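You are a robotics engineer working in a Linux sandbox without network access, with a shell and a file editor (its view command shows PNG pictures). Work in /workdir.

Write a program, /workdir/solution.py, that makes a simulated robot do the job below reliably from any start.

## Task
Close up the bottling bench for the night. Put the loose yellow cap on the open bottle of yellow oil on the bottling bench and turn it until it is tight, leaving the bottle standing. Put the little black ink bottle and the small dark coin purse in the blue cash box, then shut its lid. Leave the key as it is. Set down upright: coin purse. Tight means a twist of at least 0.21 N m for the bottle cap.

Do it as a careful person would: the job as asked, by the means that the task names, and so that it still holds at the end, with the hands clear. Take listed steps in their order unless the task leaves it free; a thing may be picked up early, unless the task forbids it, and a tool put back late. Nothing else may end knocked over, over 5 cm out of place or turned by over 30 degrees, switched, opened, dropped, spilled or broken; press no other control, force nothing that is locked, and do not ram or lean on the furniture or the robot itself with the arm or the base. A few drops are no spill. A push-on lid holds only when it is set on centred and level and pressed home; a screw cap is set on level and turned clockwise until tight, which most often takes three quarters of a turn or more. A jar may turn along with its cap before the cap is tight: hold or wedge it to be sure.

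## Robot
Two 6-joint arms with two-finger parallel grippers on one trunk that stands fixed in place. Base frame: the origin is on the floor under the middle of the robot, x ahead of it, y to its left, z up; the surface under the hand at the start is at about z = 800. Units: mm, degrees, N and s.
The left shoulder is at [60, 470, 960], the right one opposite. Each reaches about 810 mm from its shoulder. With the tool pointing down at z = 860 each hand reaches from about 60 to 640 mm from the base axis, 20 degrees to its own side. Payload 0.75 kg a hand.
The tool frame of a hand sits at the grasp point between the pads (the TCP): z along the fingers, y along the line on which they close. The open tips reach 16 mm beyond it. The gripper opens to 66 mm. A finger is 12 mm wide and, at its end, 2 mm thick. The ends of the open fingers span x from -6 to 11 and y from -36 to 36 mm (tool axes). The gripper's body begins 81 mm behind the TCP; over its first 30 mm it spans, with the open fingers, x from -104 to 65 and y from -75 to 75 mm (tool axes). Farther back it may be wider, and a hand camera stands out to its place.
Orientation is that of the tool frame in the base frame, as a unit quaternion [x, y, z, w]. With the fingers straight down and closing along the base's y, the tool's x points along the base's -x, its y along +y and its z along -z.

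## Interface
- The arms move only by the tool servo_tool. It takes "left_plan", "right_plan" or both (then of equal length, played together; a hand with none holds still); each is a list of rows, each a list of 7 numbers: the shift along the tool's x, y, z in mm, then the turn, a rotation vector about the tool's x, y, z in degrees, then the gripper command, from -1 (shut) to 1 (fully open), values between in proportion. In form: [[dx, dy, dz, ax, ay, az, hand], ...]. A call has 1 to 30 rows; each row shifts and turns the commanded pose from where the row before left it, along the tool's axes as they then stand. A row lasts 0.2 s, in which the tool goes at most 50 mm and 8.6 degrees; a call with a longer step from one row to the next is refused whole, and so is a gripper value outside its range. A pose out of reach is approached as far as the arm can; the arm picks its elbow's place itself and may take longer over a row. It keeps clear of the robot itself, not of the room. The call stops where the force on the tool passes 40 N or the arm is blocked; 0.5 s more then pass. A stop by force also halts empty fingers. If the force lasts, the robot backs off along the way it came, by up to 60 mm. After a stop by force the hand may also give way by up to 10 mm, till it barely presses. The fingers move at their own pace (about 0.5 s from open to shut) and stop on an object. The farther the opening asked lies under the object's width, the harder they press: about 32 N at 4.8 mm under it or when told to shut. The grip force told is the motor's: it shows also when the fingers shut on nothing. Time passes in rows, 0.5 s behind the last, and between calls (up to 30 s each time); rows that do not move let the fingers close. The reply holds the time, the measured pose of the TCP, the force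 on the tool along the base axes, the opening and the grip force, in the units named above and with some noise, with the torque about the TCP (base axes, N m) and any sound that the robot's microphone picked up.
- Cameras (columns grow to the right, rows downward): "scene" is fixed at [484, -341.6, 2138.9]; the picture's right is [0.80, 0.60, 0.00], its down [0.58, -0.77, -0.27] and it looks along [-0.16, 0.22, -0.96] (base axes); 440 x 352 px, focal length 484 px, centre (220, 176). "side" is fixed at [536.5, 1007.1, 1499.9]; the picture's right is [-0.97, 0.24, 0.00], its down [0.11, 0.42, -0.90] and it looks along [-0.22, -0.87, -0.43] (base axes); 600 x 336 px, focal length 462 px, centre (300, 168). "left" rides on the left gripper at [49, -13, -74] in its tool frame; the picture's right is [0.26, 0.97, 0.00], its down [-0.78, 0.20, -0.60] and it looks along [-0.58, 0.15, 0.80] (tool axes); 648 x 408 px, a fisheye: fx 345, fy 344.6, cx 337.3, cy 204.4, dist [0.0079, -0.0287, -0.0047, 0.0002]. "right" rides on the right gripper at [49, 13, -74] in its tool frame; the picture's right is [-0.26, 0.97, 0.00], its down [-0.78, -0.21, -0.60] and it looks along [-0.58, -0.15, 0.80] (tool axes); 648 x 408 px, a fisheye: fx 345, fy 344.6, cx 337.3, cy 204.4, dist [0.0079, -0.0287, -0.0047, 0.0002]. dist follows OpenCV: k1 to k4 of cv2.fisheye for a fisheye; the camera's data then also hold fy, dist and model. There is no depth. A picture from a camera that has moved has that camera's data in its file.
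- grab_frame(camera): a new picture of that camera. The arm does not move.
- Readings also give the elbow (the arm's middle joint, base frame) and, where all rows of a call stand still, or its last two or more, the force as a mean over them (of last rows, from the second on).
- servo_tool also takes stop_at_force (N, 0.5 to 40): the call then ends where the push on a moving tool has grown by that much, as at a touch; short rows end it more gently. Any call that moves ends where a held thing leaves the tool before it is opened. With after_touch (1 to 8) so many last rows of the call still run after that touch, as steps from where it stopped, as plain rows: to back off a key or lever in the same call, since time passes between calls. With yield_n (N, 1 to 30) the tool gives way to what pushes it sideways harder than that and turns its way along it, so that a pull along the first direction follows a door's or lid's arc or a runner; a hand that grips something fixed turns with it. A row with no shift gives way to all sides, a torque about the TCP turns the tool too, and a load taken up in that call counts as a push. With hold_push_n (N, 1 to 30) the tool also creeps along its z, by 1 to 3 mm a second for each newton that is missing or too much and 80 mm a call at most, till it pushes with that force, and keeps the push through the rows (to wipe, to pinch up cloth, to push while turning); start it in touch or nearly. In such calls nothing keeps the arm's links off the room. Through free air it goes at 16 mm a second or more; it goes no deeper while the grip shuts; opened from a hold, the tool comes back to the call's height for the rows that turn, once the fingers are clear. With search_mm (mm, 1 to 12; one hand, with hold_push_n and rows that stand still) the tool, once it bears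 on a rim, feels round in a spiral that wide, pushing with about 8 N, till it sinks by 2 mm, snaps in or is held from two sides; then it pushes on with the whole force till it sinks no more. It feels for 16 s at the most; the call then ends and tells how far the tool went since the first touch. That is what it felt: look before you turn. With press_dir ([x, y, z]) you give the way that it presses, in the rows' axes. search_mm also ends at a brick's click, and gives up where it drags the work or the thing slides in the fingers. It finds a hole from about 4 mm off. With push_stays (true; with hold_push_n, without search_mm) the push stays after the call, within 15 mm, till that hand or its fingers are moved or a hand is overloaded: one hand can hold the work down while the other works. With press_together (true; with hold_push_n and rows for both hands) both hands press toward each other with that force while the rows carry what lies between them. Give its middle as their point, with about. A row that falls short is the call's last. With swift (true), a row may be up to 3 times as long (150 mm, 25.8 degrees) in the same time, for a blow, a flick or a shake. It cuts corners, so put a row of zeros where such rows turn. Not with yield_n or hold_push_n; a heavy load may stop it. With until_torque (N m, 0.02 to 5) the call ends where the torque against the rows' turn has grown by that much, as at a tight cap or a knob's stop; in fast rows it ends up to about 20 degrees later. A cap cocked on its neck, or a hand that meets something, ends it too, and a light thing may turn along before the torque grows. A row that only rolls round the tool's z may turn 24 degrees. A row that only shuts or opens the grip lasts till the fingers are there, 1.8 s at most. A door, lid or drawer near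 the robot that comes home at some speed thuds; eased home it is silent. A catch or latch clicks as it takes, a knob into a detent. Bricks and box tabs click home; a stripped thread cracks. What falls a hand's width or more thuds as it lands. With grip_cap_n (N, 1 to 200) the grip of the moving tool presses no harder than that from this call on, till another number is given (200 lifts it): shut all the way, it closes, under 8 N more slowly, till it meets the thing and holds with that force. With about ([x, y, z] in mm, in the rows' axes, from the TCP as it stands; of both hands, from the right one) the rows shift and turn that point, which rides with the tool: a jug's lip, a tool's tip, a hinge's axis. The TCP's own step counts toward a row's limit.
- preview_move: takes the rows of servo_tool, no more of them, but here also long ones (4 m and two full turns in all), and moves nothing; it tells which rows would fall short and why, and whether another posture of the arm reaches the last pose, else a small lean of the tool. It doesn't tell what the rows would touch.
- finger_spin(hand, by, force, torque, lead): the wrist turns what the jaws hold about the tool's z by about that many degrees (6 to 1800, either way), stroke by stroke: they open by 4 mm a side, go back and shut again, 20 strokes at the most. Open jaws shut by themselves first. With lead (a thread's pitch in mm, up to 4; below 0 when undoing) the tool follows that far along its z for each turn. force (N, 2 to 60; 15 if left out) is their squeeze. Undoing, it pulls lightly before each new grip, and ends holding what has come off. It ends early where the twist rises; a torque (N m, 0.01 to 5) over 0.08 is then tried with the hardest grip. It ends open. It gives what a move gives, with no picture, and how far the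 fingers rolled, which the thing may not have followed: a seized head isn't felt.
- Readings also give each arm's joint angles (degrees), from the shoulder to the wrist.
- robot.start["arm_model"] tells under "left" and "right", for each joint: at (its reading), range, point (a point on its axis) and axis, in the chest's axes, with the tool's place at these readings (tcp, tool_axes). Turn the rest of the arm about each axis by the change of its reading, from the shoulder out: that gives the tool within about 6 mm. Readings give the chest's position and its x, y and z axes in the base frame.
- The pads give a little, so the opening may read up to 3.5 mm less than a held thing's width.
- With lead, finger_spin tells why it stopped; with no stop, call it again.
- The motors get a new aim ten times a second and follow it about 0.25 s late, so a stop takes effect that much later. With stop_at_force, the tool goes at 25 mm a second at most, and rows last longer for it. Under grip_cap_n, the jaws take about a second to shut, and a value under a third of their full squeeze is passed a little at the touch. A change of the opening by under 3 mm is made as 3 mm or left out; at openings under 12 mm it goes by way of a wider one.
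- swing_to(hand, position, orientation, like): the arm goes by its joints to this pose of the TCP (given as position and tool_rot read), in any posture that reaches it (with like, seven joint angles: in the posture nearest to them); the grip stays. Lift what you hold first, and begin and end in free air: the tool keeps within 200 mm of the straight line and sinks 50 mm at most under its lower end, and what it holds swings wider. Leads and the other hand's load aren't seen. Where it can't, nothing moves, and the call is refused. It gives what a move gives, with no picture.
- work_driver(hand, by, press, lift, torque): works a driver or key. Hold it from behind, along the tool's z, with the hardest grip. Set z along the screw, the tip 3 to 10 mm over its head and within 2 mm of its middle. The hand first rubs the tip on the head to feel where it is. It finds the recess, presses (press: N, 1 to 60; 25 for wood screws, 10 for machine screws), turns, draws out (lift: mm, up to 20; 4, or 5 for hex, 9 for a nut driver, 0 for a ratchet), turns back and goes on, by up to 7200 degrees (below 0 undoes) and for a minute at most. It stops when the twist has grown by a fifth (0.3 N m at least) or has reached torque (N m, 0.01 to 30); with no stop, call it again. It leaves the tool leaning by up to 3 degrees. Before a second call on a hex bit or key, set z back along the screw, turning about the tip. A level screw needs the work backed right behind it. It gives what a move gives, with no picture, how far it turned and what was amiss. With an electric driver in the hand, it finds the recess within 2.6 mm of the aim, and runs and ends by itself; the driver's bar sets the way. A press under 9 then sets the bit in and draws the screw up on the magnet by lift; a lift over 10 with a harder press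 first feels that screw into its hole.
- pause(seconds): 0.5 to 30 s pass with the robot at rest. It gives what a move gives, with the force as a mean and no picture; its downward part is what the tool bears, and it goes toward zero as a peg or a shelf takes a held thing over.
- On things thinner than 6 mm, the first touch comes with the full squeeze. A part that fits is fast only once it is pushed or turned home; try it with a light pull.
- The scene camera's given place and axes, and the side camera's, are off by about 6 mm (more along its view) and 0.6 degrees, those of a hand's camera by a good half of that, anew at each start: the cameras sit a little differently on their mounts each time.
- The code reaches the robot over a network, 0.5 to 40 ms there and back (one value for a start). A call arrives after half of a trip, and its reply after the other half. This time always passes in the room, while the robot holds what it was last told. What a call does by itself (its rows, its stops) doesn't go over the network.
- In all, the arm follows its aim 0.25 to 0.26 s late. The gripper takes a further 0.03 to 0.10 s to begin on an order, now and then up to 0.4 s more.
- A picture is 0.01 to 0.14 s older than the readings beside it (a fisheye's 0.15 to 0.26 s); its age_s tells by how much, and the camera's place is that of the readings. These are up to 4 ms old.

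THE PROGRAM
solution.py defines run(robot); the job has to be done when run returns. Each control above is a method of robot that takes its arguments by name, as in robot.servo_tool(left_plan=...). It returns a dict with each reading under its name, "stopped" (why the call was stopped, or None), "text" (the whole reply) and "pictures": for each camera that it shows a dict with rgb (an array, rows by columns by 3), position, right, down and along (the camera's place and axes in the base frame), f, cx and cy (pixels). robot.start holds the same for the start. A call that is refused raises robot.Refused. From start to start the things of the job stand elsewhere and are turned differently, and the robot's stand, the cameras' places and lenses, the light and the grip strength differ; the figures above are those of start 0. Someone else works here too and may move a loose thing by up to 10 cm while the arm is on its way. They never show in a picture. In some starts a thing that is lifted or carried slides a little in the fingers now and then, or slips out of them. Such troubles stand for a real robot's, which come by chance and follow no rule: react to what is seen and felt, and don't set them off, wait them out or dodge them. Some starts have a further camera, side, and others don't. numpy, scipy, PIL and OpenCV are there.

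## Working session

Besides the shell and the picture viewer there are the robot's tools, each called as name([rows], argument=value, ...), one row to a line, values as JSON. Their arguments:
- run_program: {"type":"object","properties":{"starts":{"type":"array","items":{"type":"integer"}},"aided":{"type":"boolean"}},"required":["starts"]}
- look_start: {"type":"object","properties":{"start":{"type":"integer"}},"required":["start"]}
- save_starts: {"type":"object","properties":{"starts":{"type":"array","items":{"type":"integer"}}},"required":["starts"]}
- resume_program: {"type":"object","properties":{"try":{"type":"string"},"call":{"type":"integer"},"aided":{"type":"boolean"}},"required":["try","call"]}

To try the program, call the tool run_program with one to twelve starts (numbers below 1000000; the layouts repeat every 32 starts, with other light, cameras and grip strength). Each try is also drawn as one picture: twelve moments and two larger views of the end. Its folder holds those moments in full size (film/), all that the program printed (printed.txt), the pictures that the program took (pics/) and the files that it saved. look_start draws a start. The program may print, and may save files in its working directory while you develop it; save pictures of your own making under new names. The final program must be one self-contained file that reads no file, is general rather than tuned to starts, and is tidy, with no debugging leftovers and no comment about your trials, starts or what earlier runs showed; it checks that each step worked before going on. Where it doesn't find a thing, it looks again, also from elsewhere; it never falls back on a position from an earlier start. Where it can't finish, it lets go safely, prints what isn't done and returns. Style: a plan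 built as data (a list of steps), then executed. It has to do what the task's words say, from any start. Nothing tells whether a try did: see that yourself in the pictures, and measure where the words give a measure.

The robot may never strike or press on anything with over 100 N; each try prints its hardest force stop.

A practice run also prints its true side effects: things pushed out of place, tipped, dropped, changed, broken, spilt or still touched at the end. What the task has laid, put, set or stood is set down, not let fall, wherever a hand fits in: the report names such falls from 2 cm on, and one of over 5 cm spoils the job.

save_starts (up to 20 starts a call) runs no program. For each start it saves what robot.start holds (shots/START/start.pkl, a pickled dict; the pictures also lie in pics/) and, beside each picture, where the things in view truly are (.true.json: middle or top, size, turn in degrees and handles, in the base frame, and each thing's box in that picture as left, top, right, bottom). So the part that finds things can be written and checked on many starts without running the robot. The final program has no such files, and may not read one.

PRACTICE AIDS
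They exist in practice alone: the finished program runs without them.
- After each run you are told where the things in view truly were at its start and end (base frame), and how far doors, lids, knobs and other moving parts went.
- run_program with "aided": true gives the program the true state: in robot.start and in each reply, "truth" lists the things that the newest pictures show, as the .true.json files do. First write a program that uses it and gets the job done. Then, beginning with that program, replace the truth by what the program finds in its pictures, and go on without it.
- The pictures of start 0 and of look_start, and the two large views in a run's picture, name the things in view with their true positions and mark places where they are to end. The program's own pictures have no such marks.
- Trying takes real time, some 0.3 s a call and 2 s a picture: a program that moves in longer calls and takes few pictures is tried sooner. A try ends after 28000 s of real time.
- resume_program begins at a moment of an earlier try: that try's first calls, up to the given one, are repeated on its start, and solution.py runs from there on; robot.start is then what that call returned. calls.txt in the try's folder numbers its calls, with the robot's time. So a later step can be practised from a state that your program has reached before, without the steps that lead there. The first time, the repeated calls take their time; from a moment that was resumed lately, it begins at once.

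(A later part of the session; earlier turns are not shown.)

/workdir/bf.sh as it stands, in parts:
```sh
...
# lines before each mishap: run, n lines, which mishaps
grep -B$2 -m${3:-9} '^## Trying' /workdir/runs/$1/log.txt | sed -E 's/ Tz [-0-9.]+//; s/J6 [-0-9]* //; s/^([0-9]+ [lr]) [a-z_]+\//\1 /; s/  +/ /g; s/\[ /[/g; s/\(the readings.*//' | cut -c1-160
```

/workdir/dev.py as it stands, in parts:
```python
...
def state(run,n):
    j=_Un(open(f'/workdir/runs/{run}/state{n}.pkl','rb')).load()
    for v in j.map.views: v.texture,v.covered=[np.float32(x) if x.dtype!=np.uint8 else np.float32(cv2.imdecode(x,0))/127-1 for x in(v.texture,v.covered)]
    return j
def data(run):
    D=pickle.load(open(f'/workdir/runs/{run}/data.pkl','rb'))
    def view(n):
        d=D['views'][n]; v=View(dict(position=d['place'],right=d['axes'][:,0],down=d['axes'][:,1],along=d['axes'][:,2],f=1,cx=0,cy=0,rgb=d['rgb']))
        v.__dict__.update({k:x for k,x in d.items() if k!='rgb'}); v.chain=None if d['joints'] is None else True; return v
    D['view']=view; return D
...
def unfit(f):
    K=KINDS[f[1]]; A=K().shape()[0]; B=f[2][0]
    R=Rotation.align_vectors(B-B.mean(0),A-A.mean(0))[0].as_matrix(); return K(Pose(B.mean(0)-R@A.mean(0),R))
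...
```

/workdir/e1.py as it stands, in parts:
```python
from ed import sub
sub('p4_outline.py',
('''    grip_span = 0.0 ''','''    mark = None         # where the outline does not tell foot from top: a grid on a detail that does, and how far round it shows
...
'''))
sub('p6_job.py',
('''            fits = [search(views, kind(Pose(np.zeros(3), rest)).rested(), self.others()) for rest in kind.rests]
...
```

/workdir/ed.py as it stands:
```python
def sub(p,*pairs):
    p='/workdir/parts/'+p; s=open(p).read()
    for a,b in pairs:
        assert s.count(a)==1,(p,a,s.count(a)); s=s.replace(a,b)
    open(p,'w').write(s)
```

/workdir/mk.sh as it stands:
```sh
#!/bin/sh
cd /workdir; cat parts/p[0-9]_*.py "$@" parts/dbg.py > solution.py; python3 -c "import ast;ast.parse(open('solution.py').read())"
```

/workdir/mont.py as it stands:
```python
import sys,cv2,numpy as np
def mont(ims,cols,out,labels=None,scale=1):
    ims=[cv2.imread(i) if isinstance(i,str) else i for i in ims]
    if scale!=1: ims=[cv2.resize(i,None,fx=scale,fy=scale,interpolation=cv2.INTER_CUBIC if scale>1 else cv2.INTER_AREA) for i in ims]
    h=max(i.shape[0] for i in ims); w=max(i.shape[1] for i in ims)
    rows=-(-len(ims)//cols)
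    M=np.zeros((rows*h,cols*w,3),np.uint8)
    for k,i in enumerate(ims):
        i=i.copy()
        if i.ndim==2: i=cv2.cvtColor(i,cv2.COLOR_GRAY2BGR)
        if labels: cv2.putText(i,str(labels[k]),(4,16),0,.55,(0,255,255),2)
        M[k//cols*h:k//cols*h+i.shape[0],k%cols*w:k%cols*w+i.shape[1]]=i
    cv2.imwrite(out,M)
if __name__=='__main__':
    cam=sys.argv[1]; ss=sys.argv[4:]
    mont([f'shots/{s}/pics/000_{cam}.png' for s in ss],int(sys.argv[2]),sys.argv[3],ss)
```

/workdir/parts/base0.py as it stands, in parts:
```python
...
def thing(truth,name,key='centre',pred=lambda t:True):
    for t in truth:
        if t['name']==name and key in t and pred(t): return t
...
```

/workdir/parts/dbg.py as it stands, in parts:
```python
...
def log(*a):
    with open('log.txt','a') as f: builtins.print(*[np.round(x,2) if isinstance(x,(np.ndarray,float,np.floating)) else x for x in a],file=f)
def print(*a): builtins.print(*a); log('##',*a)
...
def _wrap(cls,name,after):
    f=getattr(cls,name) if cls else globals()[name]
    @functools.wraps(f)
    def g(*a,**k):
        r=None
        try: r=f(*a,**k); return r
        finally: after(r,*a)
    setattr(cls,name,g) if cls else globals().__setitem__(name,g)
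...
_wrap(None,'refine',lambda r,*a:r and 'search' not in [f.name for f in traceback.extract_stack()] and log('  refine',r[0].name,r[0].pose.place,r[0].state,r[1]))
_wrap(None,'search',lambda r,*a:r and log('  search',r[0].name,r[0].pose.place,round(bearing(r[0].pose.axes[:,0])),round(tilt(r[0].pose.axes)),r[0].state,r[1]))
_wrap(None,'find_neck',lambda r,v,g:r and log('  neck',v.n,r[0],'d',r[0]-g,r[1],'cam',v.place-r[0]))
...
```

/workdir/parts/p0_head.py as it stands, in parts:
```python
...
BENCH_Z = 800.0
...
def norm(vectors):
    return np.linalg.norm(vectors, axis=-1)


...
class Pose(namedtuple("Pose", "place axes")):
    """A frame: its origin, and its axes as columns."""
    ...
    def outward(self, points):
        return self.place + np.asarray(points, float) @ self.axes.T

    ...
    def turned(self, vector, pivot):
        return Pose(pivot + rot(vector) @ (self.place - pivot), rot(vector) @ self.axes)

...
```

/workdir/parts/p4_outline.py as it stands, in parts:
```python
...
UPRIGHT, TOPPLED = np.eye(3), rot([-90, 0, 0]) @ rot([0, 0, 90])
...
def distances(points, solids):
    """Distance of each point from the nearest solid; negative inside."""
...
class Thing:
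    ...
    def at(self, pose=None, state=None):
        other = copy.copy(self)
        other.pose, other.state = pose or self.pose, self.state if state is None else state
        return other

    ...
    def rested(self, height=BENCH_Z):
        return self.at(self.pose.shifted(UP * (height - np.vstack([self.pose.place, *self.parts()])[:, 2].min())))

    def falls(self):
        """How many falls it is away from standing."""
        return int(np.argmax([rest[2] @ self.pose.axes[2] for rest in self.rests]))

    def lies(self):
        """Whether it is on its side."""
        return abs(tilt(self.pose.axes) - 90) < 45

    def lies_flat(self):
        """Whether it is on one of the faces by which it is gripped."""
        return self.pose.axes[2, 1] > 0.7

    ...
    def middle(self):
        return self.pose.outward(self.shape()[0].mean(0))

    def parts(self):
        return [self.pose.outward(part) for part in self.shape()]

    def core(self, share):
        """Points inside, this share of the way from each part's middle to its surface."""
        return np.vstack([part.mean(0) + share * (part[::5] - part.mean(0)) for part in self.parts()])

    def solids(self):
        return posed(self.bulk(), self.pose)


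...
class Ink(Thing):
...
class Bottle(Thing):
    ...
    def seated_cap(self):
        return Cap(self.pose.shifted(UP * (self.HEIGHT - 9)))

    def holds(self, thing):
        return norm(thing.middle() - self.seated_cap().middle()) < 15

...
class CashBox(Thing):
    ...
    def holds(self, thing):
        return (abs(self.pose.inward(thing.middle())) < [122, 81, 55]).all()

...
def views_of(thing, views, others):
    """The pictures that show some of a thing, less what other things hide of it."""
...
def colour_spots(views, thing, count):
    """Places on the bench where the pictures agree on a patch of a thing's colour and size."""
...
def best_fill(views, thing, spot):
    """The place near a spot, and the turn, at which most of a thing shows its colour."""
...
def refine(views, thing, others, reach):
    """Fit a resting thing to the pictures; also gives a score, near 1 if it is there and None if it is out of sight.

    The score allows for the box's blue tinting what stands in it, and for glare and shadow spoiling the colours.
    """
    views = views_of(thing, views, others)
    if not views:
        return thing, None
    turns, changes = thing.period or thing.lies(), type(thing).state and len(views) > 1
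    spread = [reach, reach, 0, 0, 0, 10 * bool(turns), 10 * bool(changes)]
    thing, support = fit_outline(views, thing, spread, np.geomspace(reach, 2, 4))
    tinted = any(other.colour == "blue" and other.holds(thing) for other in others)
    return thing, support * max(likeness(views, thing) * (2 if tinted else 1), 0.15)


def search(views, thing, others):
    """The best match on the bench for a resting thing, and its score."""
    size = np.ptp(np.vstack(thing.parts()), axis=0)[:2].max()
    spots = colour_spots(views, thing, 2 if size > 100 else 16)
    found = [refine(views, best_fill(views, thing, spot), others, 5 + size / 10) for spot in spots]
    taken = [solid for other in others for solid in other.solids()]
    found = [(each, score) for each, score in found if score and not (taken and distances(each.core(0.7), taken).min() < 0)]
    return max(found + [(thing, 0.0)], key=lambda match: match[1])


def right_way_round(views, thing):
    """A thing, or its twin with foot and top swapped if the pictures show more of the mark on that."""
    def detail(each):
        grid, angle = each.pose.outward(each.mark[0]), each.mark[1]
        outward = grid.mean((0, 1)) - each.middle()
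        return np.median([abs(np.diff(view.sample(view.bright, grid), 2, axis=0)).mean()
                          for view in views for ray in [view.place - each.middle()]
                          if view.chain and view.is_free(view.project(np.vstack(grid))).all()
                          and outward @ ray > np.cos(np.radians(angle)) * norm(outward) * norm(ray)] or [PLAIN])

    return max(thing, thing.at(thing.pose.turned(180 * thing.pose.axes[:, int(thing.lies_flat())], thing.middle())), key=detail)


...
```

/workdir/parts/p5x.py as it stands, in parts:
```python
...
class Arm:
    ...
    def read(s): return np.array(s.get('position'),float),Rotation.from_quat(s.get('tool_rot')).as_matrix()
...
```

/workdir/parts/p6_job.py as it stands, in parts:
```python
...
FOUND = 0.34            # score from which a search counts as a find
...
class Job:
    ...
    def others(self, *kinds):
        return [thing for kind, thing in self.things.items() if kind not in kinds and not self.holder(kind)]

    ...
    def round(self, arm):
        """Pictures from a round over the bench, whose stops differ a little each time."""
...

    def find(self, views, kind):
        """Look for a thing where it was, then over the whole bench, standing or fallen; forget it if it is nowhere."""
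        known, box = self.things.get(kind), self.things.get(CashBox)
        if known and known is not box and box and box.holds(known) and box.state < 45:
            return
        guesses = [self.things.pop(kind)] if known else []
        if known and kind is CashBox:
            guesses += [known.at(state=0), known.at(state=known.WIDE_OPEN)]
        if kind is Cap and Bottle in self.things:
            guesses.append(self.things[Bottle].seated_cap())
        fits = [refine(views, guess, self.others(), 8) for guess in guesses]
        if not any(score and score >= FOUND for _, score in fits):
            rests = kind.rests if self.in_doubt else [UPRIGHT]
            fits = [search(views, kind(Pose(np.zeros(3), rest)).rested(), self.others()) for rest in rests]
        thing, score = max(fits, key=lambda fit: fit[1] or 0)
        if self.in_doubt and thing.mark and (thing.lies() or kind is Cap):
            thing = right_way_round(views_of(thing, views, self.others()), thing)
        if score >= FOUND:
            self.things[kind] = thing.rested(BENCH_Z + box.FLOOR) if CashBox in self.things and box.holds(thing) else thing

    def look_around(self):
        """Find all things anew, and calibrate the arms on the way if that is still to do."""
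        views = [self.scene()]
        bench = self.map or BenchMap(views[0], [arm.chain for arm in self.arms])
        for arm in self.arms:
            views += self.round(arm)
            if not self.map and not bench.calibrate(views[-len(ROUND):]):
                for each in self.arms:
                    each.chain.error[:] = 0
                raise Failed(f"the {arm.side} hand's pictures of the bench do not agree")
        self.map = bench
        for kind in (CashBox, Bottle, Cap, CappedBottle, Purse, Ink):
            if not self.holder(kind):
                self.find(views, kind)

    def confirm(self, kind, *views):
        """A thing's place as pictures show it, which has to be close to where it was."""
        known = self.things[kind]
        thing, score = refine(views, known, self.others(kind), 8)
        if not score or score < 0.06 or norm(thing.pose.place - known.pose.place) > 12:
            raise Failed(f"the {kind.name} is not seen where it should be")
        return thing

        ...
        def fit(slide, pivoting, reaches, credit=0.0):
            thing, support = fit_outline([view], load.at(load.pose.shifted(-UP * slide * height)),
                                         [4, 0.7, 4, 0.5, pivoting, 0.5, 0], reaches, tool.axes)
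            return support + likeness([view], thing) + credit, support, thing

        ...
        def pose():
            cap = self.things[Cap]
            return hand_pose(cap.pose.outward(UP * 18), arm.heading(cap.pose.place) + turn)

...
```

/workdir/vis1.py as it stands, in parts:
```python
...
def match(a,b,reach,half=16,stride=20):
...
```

run_program(starts=[0,8,10,21], aided=true)

```text
start 0: the program ran to its end; ended at 845 s after 515 calls; force stops 0; side effects: purse was dropped, not set down; coin purse was let fall 10 cm into its place; picture: runs/046_start0/film.png
truly, at the start (base frame, mm): oil bottle middle [343.0, -203.0, 912.0], turned -93.0 degrees; coin purse middle [278.0, 117.0, 832.0], turned -82.0 degrees; cash box top [410.0, 20.0, 804.0], turned -90.0 degrees; ink bottle middle [450.0, 230.0, 824.0], turned -90.0 degrees; cash box lid middle [497.0, 20.0, 945.0], turned to 76.0 degrees (shut 0.0, open 105.0); cash box key middle [321.0, 16.0, 830.0], turned to 90.0 degrees (shut 0.0, open 90.0); cash box middle [411.0, 20.0, 829.0], turned -90.0 degrees; lid middle [450.0, 230.0, 845.0], turned -90.0 degrees; bottle cap middle [370.0, -300.0, 807.0], turned -90.0 degrees; clear key middle [542.0, 66.0, 817.0], slid to -0.0 (shut 0.0, open 2.0); 0 key middle [542.0, 42.0, 817.0], slid to -0.0 (shut 0.0, open 2.0); equals key middle [542.0, 18.0, 817.0], slid to -0.0 (shut 0.0, open 2.0); plus key middle [542.0, -6.0, 817.0], slid to -0.0 (shut 0.0, open 2.0); kitchen scale tare button middle [551.0, 162.0, 819.0], slid to -0.0 (shut 0.0, open 2.0); 1 key middle [565.0, 66.0, 817.0], slid to -0.0 (shut 0.0, open 2.0); 2 key middle [565.0, 42.0, 817.0], slid to -0.0 (shut 0.0, open 2.0)
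truly, at the end (base frame, mm): oil bottle middle [343.0, -203.0, 912.0], turned -93.0 degrees; coin purse middle [397.0, -34.0, 836.0], turned 3.0 degrees; cash box top [410.0, 20.0, 804.0], turned -90.0 degrees; ink bottle middle [391.0, 69.0, 828.0], turned 9.0 degrees; cash box lid middle [497.0, 20.0, 945.0], turned to 76.0 degrees (shut 0.0, open 105.0); bottle cap middle [590.0, 420.0, 1020.0], turned 30.0 degrees; bottle cap middle [370.0, -300.0, 807.0], turned -90.0 degrees; empty bottle middle [590.0, 420.0, 912.0], turned 30.0 degrees
truly, parts that move: cash box lid turns from 0 (shut) to 105 (open) degrees: 76 at the start, 76 to 76 on the way, 76 at the end; cash box key turns from 0 (shut) to 90 (open) degrees: 90 at the start, 90 to 90 on the way, 90 at the end; clear key slides from 0 (shut) to 2 (open) mm: -0 at the start, -0 to -0 on the way, -0 at the end; 0 key slides from 0 (shut) to 2 (open) mm: -0 at the start, -0 to -0 on the way, -0 at the end; equals key slides from 0 (shut) to 2 (open) mm: -0 at the start, -0 to -0 on the way, -0 at the end; plus key slides from 0 (shut) to 2 (open) mm: -0 at the start, -0 to -0 on the way, -0 at the end; kitchen scale tare button slides from 0 (shut) to 2 (open) mm: -0 at the start, -0 to -0 on the way, -0 at the end; 1 key slides from 0 (shut) to 2 (open) mm: -0 at the start, -0 to -0 on the way, -0 at the end
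stow the ink True
Trying to stow the purse: the coin purse is not seen where it should be.
stow the purse True

start 8: the program ran to its end; ended at 985 s after 627 calls; force stops 0; side effects: purse was dropped, not set down; coin purse was let fall 9 cm into its place; picture: runs/046_start8/film.png
truly, at the start (base frame, mm): oil bottle middle [344.0, -317.0, 912.0], turned 52.0 degrees; coin purse middle [478.0, 302.0, 832.0], turned -151.0 degrees; cash box top [389.0, 49.0, 804.0], turned 10.0 degrees; ink bottle middle [500.0, 230.0, 824.0], turned -90.0 degrees; cash box lid middle [375.0, 134.0, 945.0], turned to 76.0 degrees (shut 0.0, open 105.0); cash box key middle [408.0, -38.0, 830.0], turned to 90.0 degrees (shut 0.0, open 90.0); cash box middle [389.0, 49.0, 829.0], turned 10.0 degrees; bottle cap middle [420.0, -300.0, 807.0], turned -90.0 degrees; lid middle [500.0, 230.0, 845.0], turned -90.0 degrees
truly, at the end (base frame, mm): oil bottle middle [344.0, -317.0, 912.0], turned 52.0 degrees; coin purse middle [325.0, 22.0, 836.0], turned -2.0 degrees; cash box top [389.0, 49.0, 804.0], turned 10.0 degrees; ink bottle middle [391.0, 51.0, 828.0], turned -134.0 degrees; cash box lid middle [367.0, 177.0, 934.0], turned to 105.0 degrees (shut 0.0, open 105.0); bottle cap middle [640.0, 420.0, 1020.0], turned 30.0 degrees; bottle cap middle [420.0, -300.0, 807.0], turned -90.0 degrees
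truly, parts that move: cash box lid turns from 0 (shut) to 105 (open) degrees: 76 at the start, 76 to 105 on the way, 105 at the end; cash box key turns from 0 (shut) to 90 (open) degrees: 90 at the start, 90 to 90 on the way, 90 at the end; ink pad lid turns from 0 (shut) to 150 (open) degrees: -0 at the start, -0 to -0 on the way, -0 at the end; kitchen scale tare button slides from 0 (shut) to 2 (open) mm: -0 at the start, -0 to -0 on the way, -0 at the end; clear key slides from 0 (shut) to 2 (open) mm: -0 at the start, -0 to -0 on the way, -0 at the end; 1 key slides from 0 (shut) to 2 (open) mm: -0 at the start, -0 to -0 on the way, -0 at the end; 0 key slides from 0 (shut) to 2 (open) mm: -0 at the start, -0 to -0 on the way, -0 at the end; 4 key slides from 0 (shut) to 2 (open) mm: -0 at the start, -0 to -0 on the way, -0 at the end
Trying to stow the ink: the ink bottle is not to be seen.
stow the ink True
Trying to stow the purse: the coin purse is not seen where it should be.
stow the purse True

start 10: the program ran to its end; ended at 825 s after 519 calls; force stops 0; side effects: purse was dropped, not set down; coin purse was let fall 8 cm into its place; picture: runs/046_start10/film.png
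truly, at the start (base frame, mm): oil bottle middle [492.0, -329.0, 912.0], turned 77.0 degrees; coin purse middle [351.0, 323.0, 832.0], turned -96.0 degrees; cash box top [401.0, -12.0, 804.0], turned -127.0 degrees; ink bottle middle [500.0, 230.0, 824.0], turned -90.0 degrees; cash box lid middle [470.0, -65.0, 945.0], turned to 76.0 degrees (shut 0.0, open 105.0); cash box key middle [328.0, 39.0, 830.0], turned to 90.0 degrees (shut 0.0, open 90.0); bottle cap middle [420.0, -300.0, 807.0], turned -90.0 degrees; cash box middle [401.0, -12.0, 829.0], turned -127.0 degrees; lid middle [500.0, 230.0, 845.0], turned -90.0 degrees
truly, at the end (base frame, mm): oil bottle middle [492.0, -329.0, 912.0], turned 77.0 degrees; coin purse middle [379.0, -55.0, 836.0], turned 145.0 degrees; cash box top [401.0, -12.0, 804.0], turned -127.0 degrees; ink bottle middle [410.0, 33.0, 828.0], turned 102.0 degrees; cash box lid middle [470.0, -65.0, 945.0], turned to 76.0 degrees (shut 0.0, open 105.0); bottle cap middle [640.0, 420.0, 1020.0], turned 30.0 degrees; bottle cap middle [420.0, -300.0, 807.0], turned -90.0 degrees
truly, parts that move: cash box lid turns from 0 (shut) to 105 (open) degrees: 76 at the start, 76 to 76 on the way, 76 at the end; cash box key turns from 0 (shut) to 90 (open) degrees: 90 at the start, 90 to 90 on the way, 90 at the end; ink pad lid turns from 0 (shut) to 150 (open) degrees: -0 at the start, -0 to -0 on the way, -0 at the end; kitchen scale tare button slides from 0 (shut) to 2 (open) mm: -0 at the start, -0 to -0 on the way, -0 at the end; clear key slides from 0 (shut) to 2 (open) mm: -0 at the start, -0 to -0 on the way, -0 at the end; 1 key slides from 0 (shut) to 2 (open) mm: -0 at the start, -0 to -0 on the way, -0 at the end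; 0 key slides from 0 (shut) to 2 (open) mm: -0 at the start, -0 to -0 on the way, -0 at the end; 4 key slides from 0 (shut) to 2 (open) mm: -0 at the start, -0 to -0 on the way, -0 at the end
Trying to stow the ink: the ink bottle is not to be seen.
Trying to stow the ink: the ink bottle is not to be seen.
stow the ink True
Trying to stow the purse: the coin purse is not seen where it should be.
stow the purse True

start 21: the program ran to its end; ended at 656 s after 417 calls; force stops 0; side effects: ink bottle tipped; purse was dropped, not set down; coin purse was let fall 7 cm into its place; picture: runs/046_start21/film.png
truly, at the start (base frame, mm): oil bottle middle [501.0, -360.0, 912.0], turned 106.0 degrees; coin purse middle [412.0, 262.0, 832.0], turned -41.0 degrees; cash box top [381.0, -35.0, 804.0], turned 81.0 degrees; ink bottle middle [500.0, 230.0, 824.0], turned -90.0 degrees; cash box lid middle [296.0, -21.0, 945.0], turned to 76.0 degrees (shut 0.0, open 105.0); cash box middle [381.0, -35.0, 829.0], turned 81.0 degrees; bottle cap middle [420.0, -300.0, 807.0], turned -90.0 degrees; cash box key middle [469.0, -45.0, 830.0], turned to 90.0 degrees (shut 0.0, open 90.0); lid middle [500.0, 230.0, 845.0], turned -90.0 degrees; clear key middle [592.0, 66.0, 817.0], slid to -0.0 (shut 0.0, open 2.0); 0 key middle [592.0, 42.0, 817.0], slid to -0.0 (shut 0.0, open 2.0); equals key middle [592.0, 18.0, 817.0], slid to -0.0 (shut 0.0, open 2.0); plus key middle [592.0, -6.0, 817.0], slid to -0.0 (shut 0.0, open 2.0)
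truly, at the end (base frame, mm): oil bottle middle [501.0, -360.0, 912.0], turned 106.0 degrees; coin purse middle [366.0, -3.0, 836.0], turned 43.0 degrees; cash box top [381.0, -35.0, 804.0], turned 81.0 degrees; ink bottle middle [360.0, -78.0, 831.0], turned -40.0 degrees; cash box lid middle [252.0, -14.0, 934.0], turned to 105.0 degrees (shut 0.0, open 105.0); bottle cap middle [640.0, 420.0, 1020.0], turned 30.0 degrees; bottle cap middle [420.0, -300.0, 807.0], turned -90.0 degrees
truly, parts that move: cash box lid turns from 0 (shut) to 105 (open) degrees: 76 at the start, 76 to 105 on the way, 105 at the end; cash box key turns from 0 (shut) to 90 (open) degrees: 90 at the start, 90 to 90 on the way, 90 at the end; clear key slides from 0 (shut) to 2 (open) mm: -0 at the start, -0 to -0 on the way, -0 at the end; 0 key slides from 0 (shut) to 2 (open) mm: -0 at the start, -0 to -0 on the way, -0 at the end; equals key slides from 0 (shut) to 2 (open) mm: -0 at the start, -0 to -0 on the way, -0 at the end; plus key slides from 0 (shut) to 2 (open) mm: -0 at the start, -0 to -0 on the way, -0 at the end; ink pad lid turns from 0 (shut) to 150 (open) degrees: -0 at the start, -0 to -0 on the way, -0 at the end; kitchen scale tare button slides from 0 (shut) to 2 (open) mm: -0 at the start, -0 to -0 on the way, -0 at the end
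stow the ink True
stow the purse True
```

```bash
cd /workdir && for s in 0 8 10 21; do echo == $s; grep -nE "search (ink|coin)|^##|DROPPED|ROUND|opt take|l grip .*\[| grip .*(ink|purse)\[" runs/046_start$s/log.txt | sed -E 's/lag.* w / w /' | cut -c1-150 | sed -n '/l grip/,$p'; done
```

```text
== 0
83:72 l grip [389.4  67.7 868.2]  w 45.6 ink[391 69 828 9 0]
84:73 l grip [389.4  67.7 868.2]  w 45.6 
85:DROPPED ink bottle
86:ROUND 21
123:  search ink bottle [391.69  69.48 800.  ] 0 0 0.0 0.48
124:  search ink bottle [ 667.18 -282.9   813.  ] 54 90 0.0 0.23
127:## stow the ink True
128:  opt take the coin purse [  -8.63  -12.63    0.17   45.99   49.21  -23.2  -106.19] [21. 23. 14. 37.]
177:151 l grip [384.2 -17.6 940.3]  w 45.2 coin purse[395 -55 817 -35 90]
178:152 l grip [384.2 -17.6 940.3]  w 45.2 
179:DROPPED coin purse
180:ROUND 42
215:  search coin purse [397.16 -43.29 800.  ] 179 0 0.0 0.38
216:  search coin purse [360.76 -46.38 834.4 ] -47 90 0.0 0.36
217:  search coin purse [414.42 -27.33 812.5 ] -35 90 0.0 1.01
221:  opt take the coin purse None
222:  opt take the coin purse [ 122.06    1.56   -5.12   19.59  399.96 -399.26    0.4 ] [67. 69. 61.  4. 13.]
309:  opt take the coin purse [ 123.94  -25.01  -12.28   28.27  400.1  -398.51  -37.28] [65. 27. 22. 45. 71.]
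376:## Trying to stow the purse: the coin purse is not seen where it should be.
412:  opt take the coin purse [ -55.57  -36.79   17.94   28.82  399.39 -398.84  -18.38] [65. 27. 20. 21. 64.]
486:  opt take the coin purse [ 33.84  -2.05  -0.28  18.46  47.31 -22.94  90.01] [22. 23. 64. 71.]
596:## stow the purse True
== 8
189:159 l grip [384.8  47.6 865.7]  w 45.4 ink[391 51 828 -134 0]
190:160 l grip [384.8  47.6 865.7]  w 45.4 
191:DROPPED ink bottle
192:ROUND 29
227:  search ink bottle [761.13 418.02 800.  ] 0 0 0.0 0.12
228:  search ink bottle [ 712.11 -181.24  813.  ] -144 90 0.0 0.29
231:## Trying to stow the ink: the ink bottle is not to be seen.
262:  search ink bottle [386.28  49.71 800.  ] 0 0 0.0 0.53
263:  search ink bottle [ 703.13 -204.73  813.  ] -133 90 0.0 0.24
266:## stow the ink True
267:  opt take the coin purse [144.5   11.37   0.19  17.42 -65.28 -13.65 173.66] [22. 22. 32. 24.]
322:279 l grip [320.4  28.8 901.8]  w 45.4 coin purse[313 18 817 -178 90]
323:280 l grip [320.4  28.8 901.8]  w 45.4 
324:DROPPED coin purse
325:ROUND 67
359:  search coin purse [302.84  18.02 800.  ] -177 0 0.0 0.4
360:  search coin purse [275.53   5.48 834.4 ] -20 90 0.0 0.25
361:  search coin purse [309.85  -7.63 812.5 ] -178 90 0.0 1.22
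365:  opt take the coin purse None
366:  opt take the coin purse [-75.82 -22.17 -11.03  19.61 400.09 399.32   0.33] [85. 58. 52.  6. 21.]
441:  opt take the coin purse [141.43 -25.01  -2.73  41.24 400.08 399.63  29.4 ] [85. 64. 21. 45. 81.]
509:  opt take the coin purse [-82.5  -37.11  17.94  28.47 399.59 400.32   6.52] [85. 41. 20. 20. 65.]
535:## Trying to stow the purse: the coin purse is not seen where it should be.
574:  opt take the coin purse [-48.21 -37.01  17.76  28.24 400.27 399.46   8.55] [85. 45. 20. 21. 54.]
651:  opt take the coin purse [-65.81   0.41  -0.13  17.15 -66.1   -9.64 -20.  ] [23. 22. 76. 74.]
739:## stow the purse True
== 10
82:71 l grip [405.9  33.6 866.6]  w 44.6 ink[410 33 828 102 0]
83:72 l grip [405.9  33.6 866.6]  w 44.6 
84:DROPPED ink bottle
85:ROUND 21
121:  search ink bottle [ 717.43 -275.17  800.  ] 0 0 0.0 0.12
122:  search ink bottle [ 712.97 -180.17  813.  ] -143 90 0.0 0.24
125:## Trying to stow the ink: the ink bottle is not to be seen.
156:  search ink bottle [766.5 418.8 800. ] 0 0 0.0 0.15
157:  search ink bottle [ 712.95 -180.54  813.  ] -145 90 0.0 0.24
160:## Trying to stow the ink: the ink bottle is not to be seen.
191:  search ink bottle [408.39  29.82 800.  ] 0 0 0.0 0.51
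192:  search ink bottle [ 711.42 -230.13  813.  ] 52 90 0.0 0.23
195:## stow the ink True
196:  opt take the coin purse [154.68 -11.54  -1.95  18.07  50.28  -8.45  93.13] [22. 24. 77. 75.]
251:232 l grip [363.3 -42.7 908.9]  w 45.2 coin purse[371 -87 817 117 90]
252:233 l grip [363.3 -42.7 908.9]  w 45.2 
253:DROPPED coin purse
254:ROUND 76
294:  search coin purse [368.49 -88.48 800.  ] 137 0 0.0 0.39
295:  search coin purse [ 365.38 -108.57  834.4 ] 43 90 0.0 0.21
296:  search coin purse [398.31 -73.65 812.5 ] -63 90 0.0 0.99
300:  opt take the coin purse [  82.32  -26.81   -6.63   38.36  399.64 -399.37  -29.63] [63. 22. 25.  5. 17.]
374:## Trying to stow the purse: the coin purse is not seen where it should be.
410:  opt take the coin purse [ -53.14  -37.08   17.7    28.39  400.01 -400.31  -49.28] [63. 22. 20. 21. 66.]
485:  opt take the coin purse [ 87.57 -31.18  -6.56  18.35  45.11   9.94  94.45] [31. 20. 20. 20.]
581:## stow the purse True
== 21
116:105 l grip [400.5  21.4 896. ]  w 44.8 ink[360 -2 817 -61 90]
117:106 l grip [400.5  21.4 896. ]  w 44.8 
118:DROPPED ink bottle
119:ROUND 24
153:  search ink bottle [361.83   0.1  800.  ] 0 0 0.0 0.23
154:  search ink bottle [335.35 -13.38 813.  ] -19 90 0.0 0.42
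157:  opt take the ink bottle None
158:  opt take the ink bottle [ -37.41   -4.85    0.     23.26  399.93 -399.48   -4.1 ] [59. 23. 23. 19. 20.]
233:  opt take the ink bottle [ -45.43  -36.82    0.     24.92  399.78 -398.99  -60.43] [59. 21. 16. 18. 56.]
307:  opt take the coin purse [ 45.59   0.17   0.18  17.06  44.84   7.13 146.47] [23. 25. 62. 60.]
308:  opt take the ink bottle [ 142.57   -2.94    0.     10.12  -28.6     0.5  -137.3 ] [31. 33. 35. 23. 23.]
402:## stow the ink True
403:  opt take the coin purse [  90.45    0.19    0.04   17.09   54.61   -8.78 -149.92] [22. 24. 62. 60.]
458:372 l grip [372.1  23.3 931.3]  w 45.2 coin purse[366 -3 836 43 0]
459:373 l grip [372.1  23.3 931.3]  w 45.2 
460:DROPPED coin purse
461:ROUND 60
497:  search coin purse [363.66  -2.03 800.  ] 43 0 0.0 1.09
498:  search coin purse [382.25  13.31 834.4 ] 175 90 0.0 0.71
499:  search coin purse [394.39  -0.06 812.5 ] -46 90 0.0 0.25
501:  search ink bottle [295.47  92.26 800.  ] 0 0 0.0 0.12
502:  search ink bottle [ 712.66 -177.76  813.  ] -142 90 0.0 0.27
505:## stow the purse True
```

```bash
cd /workdir && for f in runs/0[34]*/log.txt; do awk -v f=$f '/refine capped/{r=1} /saved/{r=0} r && /refine (ink|coin).*804/{print f,$2,$NF}' $f; done | awk '{a[$1" "$2]=a[$1" "$2]" "$3} END{for(k in a) print k,a[k]}' | sort | sed 's/runs.//;s/.log.txt//'; grep -nE "fit .*confirm.*ink|refine ink|let_go/grip" runs/046_start21/log.txt | sed -E 's/lag.* w / w /' | cut -c1-150 | sed -n '5,32p'
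```

```text
033_start123 ink  0.51 0.58 0.56 0.57
034_start104 ink  0.49
034_start105 ink  0.5
034_start123 ink  0.61
040_start145 ink  0.62
043_start10 ink  0.53 0.55 0.58 0.51
043_start13 ink  0.69 0.68 0.57 0.65
043_start8 ink  0.39
045_start3 ink  0.44 0.34
046_start0 ink  0.59 0.62
046_start10 ink  0.55 0.56
046_start21 ink  0.23
046_start8 ink  0.53 0.54
152:  refine ink bottle [495.72 231.03 800.  ] 0.0 0.03
161:  fit 41 confirm/refine ink bottle [334.3  -9.4 817. ] d [-0.4  2.4  0. ] yaw -34 tilt 90.0 state 0.0 sup 0.45
162:  refine ink bottle [334.33  -9.41 817.  ] 0.0 0.5
172:  fit 42 confirm/refine ink bottle [335.4  -8.5 817. ] d [1.2 0.7 0. ] yaw -35 tilt 90.0 state 0.0 sup 0.5
173:  refine ink bottle [335.42  -8.48 817.  ] 0.0 0.29
220:192 r let_go/grip [ 398.6 -423.4  823.6]  w 40.9 ink[397 -422 813 -173 90]
231:  fit 45 confirm/refine ink bottle [ 396.6 -396.   813. ] d [-1.3  3.3  0. ] yaw -131 tilt 90.0 state 0.0 sup 0.57
232:  refine ink bottle [ 396.64 -396.01  813.  ] 0.0 0.26
237:  fit 46 confirm/refine ink bottle [ 395.6 -394.   813. ] d [-0.5  2.1  0. ] yaw 158 tilt 90.0 state 0.0 sup 0.45
238:  refine ink bottle [ 395.55 -394.    813.  ] 0.0 0.19
248:  fit 47 confirm/refine ink bottle [ 395.5 -396.6  813. ] d [ 0.  -2.5  0. ] yaw 159 tilt 90.0 state 0.0 sup 0.5
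249:  refine ink bottle [ 395.5  -396.55  813.  ] 0.0 0.22
294:248 r let_go/grip [ 403.3 -402.8  837.6]  w 40.7 
305:  fit 50 confirm/refine ink bottle [ 395.3 -393.   800. ] d [-4.6  6.6  0. ] yaw 119 tilt 0.0 state 0.0 sup 0.46
306:  refine ink bottle [ 395.28 -392.95  800.  ] 0.0 0.11
327:  fit 51 confirm/refine ink bottle [ 400.2 -393.5  800. ] d [ 4.9 -0.5  0. ] yaw 119 tilt 0.0 state 0.0 sup 0.5
328:  refine ink bottle [ 400.18 -393.5   800.  ] 0.0 0.19
338:  fit 52 confirm/refine ink bottle [ 398.3 -396.6  800. ] d [-1.9 -3.1  0. ] yaw 119 tilt 0.0 state 0.0 sup 0.49
339:  refine ink bottle [ 398.3 -396.6  800. ] 0.0 0.2
389:323 r let_go/grip [364.9 -75.6 825.4]  w 40.9 ink[360 -78 831 -40 180]
400:  fit 55 confirm/refine ink bottle [361.2 -77.8 804. ] d [-0.8 -2.7  0. ] yaw -17 tilt 0.0 state 0.0 sup 0.49
401:  refine ink bottle [361.18 -77.78 804.  ] 0.0 0.49
500:  refine ink bottle [359.2  -81.09 804.  ] 0.0 0.23
```

```bash
cd /workdir && python3 - <<'EOF'
from ed import sub
sub('p4_outline.py',
('''    def falls(self):
''','''    def twin(self):
        """A copy with foot and top swapped."""
        return self.at(self.pose.turned(180 * self.pose.axes[:, int(self.lies_flat())], np.vstack(self.parts()).mean(0)))

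    def falls(self):
'''),
('''    """A thing, or its twin with foot and top swapped if the pictures show more of the mark on that."""''',
 '''    """A thing, or its twin if the pictures show more of the mark on that."""'''),
('''    return max(thing, thing.at(thing.pose.turned(180 * thing.pose.axes[:, int(thing.lies_flat())], thing.middle())), key=detail)''',
 '''    return max(thing, thing.twin(), key=detail)'''))
EOF
cat > t49.py <<'EOF'
from dev import *
r='046_start21'; D=data(r); import re
j=state(r,max(int(x) for x in re.findall(r'saved (\d+)',open(f'runs/{r}/log.txt').read())[:3]))
for f in D['fits']:
    if f[0] in (41,42,45,46,47) and f[1]=='ink bottle':
        t=unfit(f); v=D['view'](f[0])
        print(f[0],[(np.round(x.pose.outward([0,0,24])),round(s,2)) for x,s in (refine([v],g,j.others(Ink),8) for g in (t,t.twin()))])
V=[D['view'](k) for k in range(24,41)]; t=j.things[Ink]; print(t.pose.place)
print([(np.round(x.pose.outward([0,0,24])),round(s,2)) for x,s in (refine(V,g,j.others(Ink),8) for g in (t,t.twin()))])
EOF
python3 t49.py
```

```text
41 [(array([358.,  -2., 817.]), np.float64(0.1)), (array([359.,  -1., 817.]), np.float64(0.12))]Traceback (most recent call last):
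  File "/workdir/t49.py", line 7, in <module>
    print(f[0],[(np.round(x.pose.outward([0,0,24])),round(s,2)) for x,s in (refine([v],g,j.others(Ink),8) for g in (t,t.twin()))])
                                                    ~~~~~^^^^^
TypeError: type NoneType doesn't define __round__ method
```

```bash
cd /workdir && sed -i 's/\[:3\]))$/[:2]))/' t49.py && python3 t49.py
```

```text
41 [(array([357.,  -2., 817.]), np.float64(0.5)), (array([358.,  -2., 817.]), np.float64(0.88))]
42 [(array([358.,  -1., 817.]), np.float64(0.28)), (array([358.,  -2., 817.]), np.float64(0.34))]
45 [(array([ 399., -420.,  813.]), np.float64(0.35)), (array([ 395., -423.,  813.]), np.float64(0.59))]
46 [(array([ 398., -418.,  813.]), np.float64(0.18)), (array([ 394., -421.,  813.]), np.float64(0.61))]
47 [(array([ 398., -420.,  813.]), np.float64(0.22)), (array([ 395., -422.,  813.]), np.float64(0.43))]
[335.35 -13.38 817.  ]
[(array([357.,  -4., 817.]), np.float64(0.43)), (array([357.,  -1., 817.]), np.float64(0.74))]
```

```bash
cd /workdir && python3 - <<'EOF'
from ed import sub
s=open('parts/p6_job.py').read()
a=s.index('    def find(self, views, kind):'); b=s.index('    def look_around(self):')
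new='''    def find(self, views, kind):
        """Look for a thing where it was, then over the whole bench, standing or fallen.

        One that is seen nowhere is forgotten, unless it was in the box, which hides much.
        """
        known, others = self.things.get(kind), self.others(kind)
        box = next((other for other in others if type(other) is CashBox), None)
        stowed = known and box and box.holds(known)
        if stowed and box.state < 45:
            return
        guesses = [known] if known else []
        if known and kind is CashBox:
            guesses += [known.at(state=0), known.at(state=known.WIDE_OPEN)]
        if kind is Cap and Bottle in self.things:
            guesses.append(self.things[Bottle].seated_cap())
        thing, score = best_fit(refine(views, guess, others, 8) for guess in guesses)
        if score < FOUND:
            rests = kind.rests if self.in_doubt else [UPRIGHT]
            thing, score = best_fit(search(views, kind(Pose(np.zeros(3), rest)).rested(), others) for rest in rests)
        if score >= FOUND:
            if self.in_doubt and thing.mark and (thing.lies() or kind is Cap):
                thing = right_way_round(views_of(thing, views, others), thing)
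            self.things[kind] = thing.rested(BENCH_Z + box.FLOOR) if box and box.holds(thing) else thing
        elif known and not stowed:
            del self.things[kind]

'''
open('parts/p6_job.py','w').write(s[:a]+new+s[b:])
sub('p6_job.py',("if not score or score < 0.06 or","if score < 0.06 or"))
sub('p4_outline.py',
('''    """Fit a resting thing to the pictures; also gives a score, near 1 if it is there and None if it is out of sight.
''','''    """Fit a resting thing to the pictures; also gives a score, from 0 if it is not seen to about 1.
'''),
("        return thing, None\n","        return thing, 0.0\n"),
('''def search(views, thing, others):
''','''def best_fit(fits):
    return max(fits, key=lambda fit: fit[1], default=(None, 0.0))


def search(views, thing, others):
'''),
('''    spots = colour_spots(views, thing, 2 if size > 100 else 16)
    found = [refine(views, best_fill(views, thing, spot), others, 5 + size / 10) for spot in spots]
    taken = [solid for other in others for solid in other.solids()]
    found = [(each, score) for each, score in found if score and not (taken and distances(each.core(0.7), taken).min() < 0)]
    return max(found + [(thing, 0.0)], key=lambda match: match[1])
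''','''    guesses = [best_fill(views, thing, spot) for spot in colour_spots(views, thing, 2 if size > 100 else 16)]
    guesses += [guess.twin() for guess in guesses if thing.lies() and not thing.mark]
    fits = [refine(views, guess, others, 5 + size / 10) for guess in guesses]
    taken = [solid for other in others for solid in other.solids()]
    return best_fit((each, score) for each, score in fits if not taken or distances(each.core(0.7), taken).min() >= 0)
'''))
sub('dbg.py',("_wrap(None,'search',lambda r,*a:r and log(","_wrap(None,'search',lambda r,*a:r and r[0] and log("))
EOF
cat > t50.py <<'EOF'
from dev import *
import re
for r,ns in (('046_start21',[24]),('046_start10',[21,38,55]),('046_start8',[29,46])):
    D=data(r); j=state(r,int(re.findall(r'saved (\d+)',open(f'runs/{r}/log.txt').read())[0])); j.in_doubt=True; k=j.things[Ink]
    for n in ns:
        j.things[Ink]=k; t0=time.process_time(); j.find([D['view'](i) for i in range(n,n+17)],Ink); t=j.things.get(Ink)
        print(r,n,t and (t.pose.place,t.pose.axes[:,2]),round(time.process_time()-t0))
EOF
python3 t50.py
```

```text
046_start21 24 (array([377.62,  12.95, 817.  ]), array([-0.83, -0.55, -0.  ])) 12
046_start10 21 None 11
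046_start10 38 None 11
046_start10 55 (array([408.39,  29.82, 804.  ]), array([0., 0., 1.])) 11
046_start8 29 None 12
046_start8 46 (array([386.28,  49.71, 804.  ]), array([0., 0., 1.])) 11
```

```bash
cd /workdir && cat > t51.py <<'EOF'
from dev import *
import re
for r,ns,c in (('046_start10',[21,38,55],[410,33]),('046_start8',[29,46],[391,51])):
    D=data(r); j=state(r,int(re.findall(r'saved (\d+)',open(f'runs/{r}/log.txt').read())[0])); O=j.others(Ink)
    for n in ns:
        V=[D['view'](i) for i in range(n,n+17)]; t=Ink().rested(); S=colour_spots(V,t,200); d=norm(S[:,:2]-c); k=d.argmin()
        g=best_fill(V,t,S[k]); f,s=refine(V,g,O,7.6)
        print(r,n,'rank',k,'of',len(S),'dist',round(d[k]),g.pose.place,f.pose.place,round(s,2))
EOF
python3 t51.py
```

```text
046_start10 21 rank 31 of 101 dist 3 [408.17  31.59 800.  ] [407.44  30.44 800.  ] 0.48
046_start10 38 rank 47 of 106 dist 10 [412.33  31.07 800.  ] [407.5   30.67 800.  ] 0.37
046_start10 55 rank 14 of 97 dist 14 [410.25  27.82 800.  ] [408.39  29.82 800.  ] 0.51
046_start8 29 rank 28 of 115 dist 1 [388.67  52.   800.  ] [386.63  49.68 800.  ] 0.56
046_start8 46 rank 14 of 104 dist 11 [385.42  51.35 800.  ] [386.28  49.71 800.  ] 0.53
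```

```bash
cd /workdir && python3 - <<'EOF'
from ed import sub
sub('p4_outline.py',
('''def search(views, thing, others):
    """The best match on the bench for a resting thing, and its score."""''','''def search(views, thing, others, effort):
    """The best match on the bench for a resting thing, and its score; more effort tries more places."""'''),
("colour_spots(views, thing, 2 if size > 100 else 16)]","colour_spots(views, thing, effort * (2 if size > 100 else 16))]"))
sub('p6_job.py',
('''            rests = kind.rests if self.in_doubt else [UPRIGHT]
            thing, score = best_fit(search(views, kind(Pose(np.zeros(3), rest)).rested(), others) for rest in rests)
''','''            rests, effort = (kind.rests, 3) if self.in_doubt else ([UPRIGHT], 1)
            thing, score = best_fit(search(views, kind(Pose(np.zeros(3), rest)).rested(), others, effort) for rest in rests)
'''))
EOF
python3 t50.py; rm -f runs/046*/data.pkl; ./mk.sh
```

```text
046_start21 24 (array([377.62,  12.95, 817.  ]), array([-0.83, -0.55, -0.  ])) 31
046_start10 21 (array([407.44,  30.44, 804.  ]), array([0., 0., 1.])) 32
046_start10 38 (array([407.5 ,  30.67, 804.  ]), array([0., 0., 1.])) 31
046_start10 55 (array([408.39,  29.82, 804.  ]), array([0., 0., 1.])) 29
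046_start8 29 (array([386.63,  49.68, 804.  ]), array([0., 0., 1.])) 30
046_start8 46 (array([386.28,  49.71, 804.  ]), array([0., 0., 1.])) 30
```

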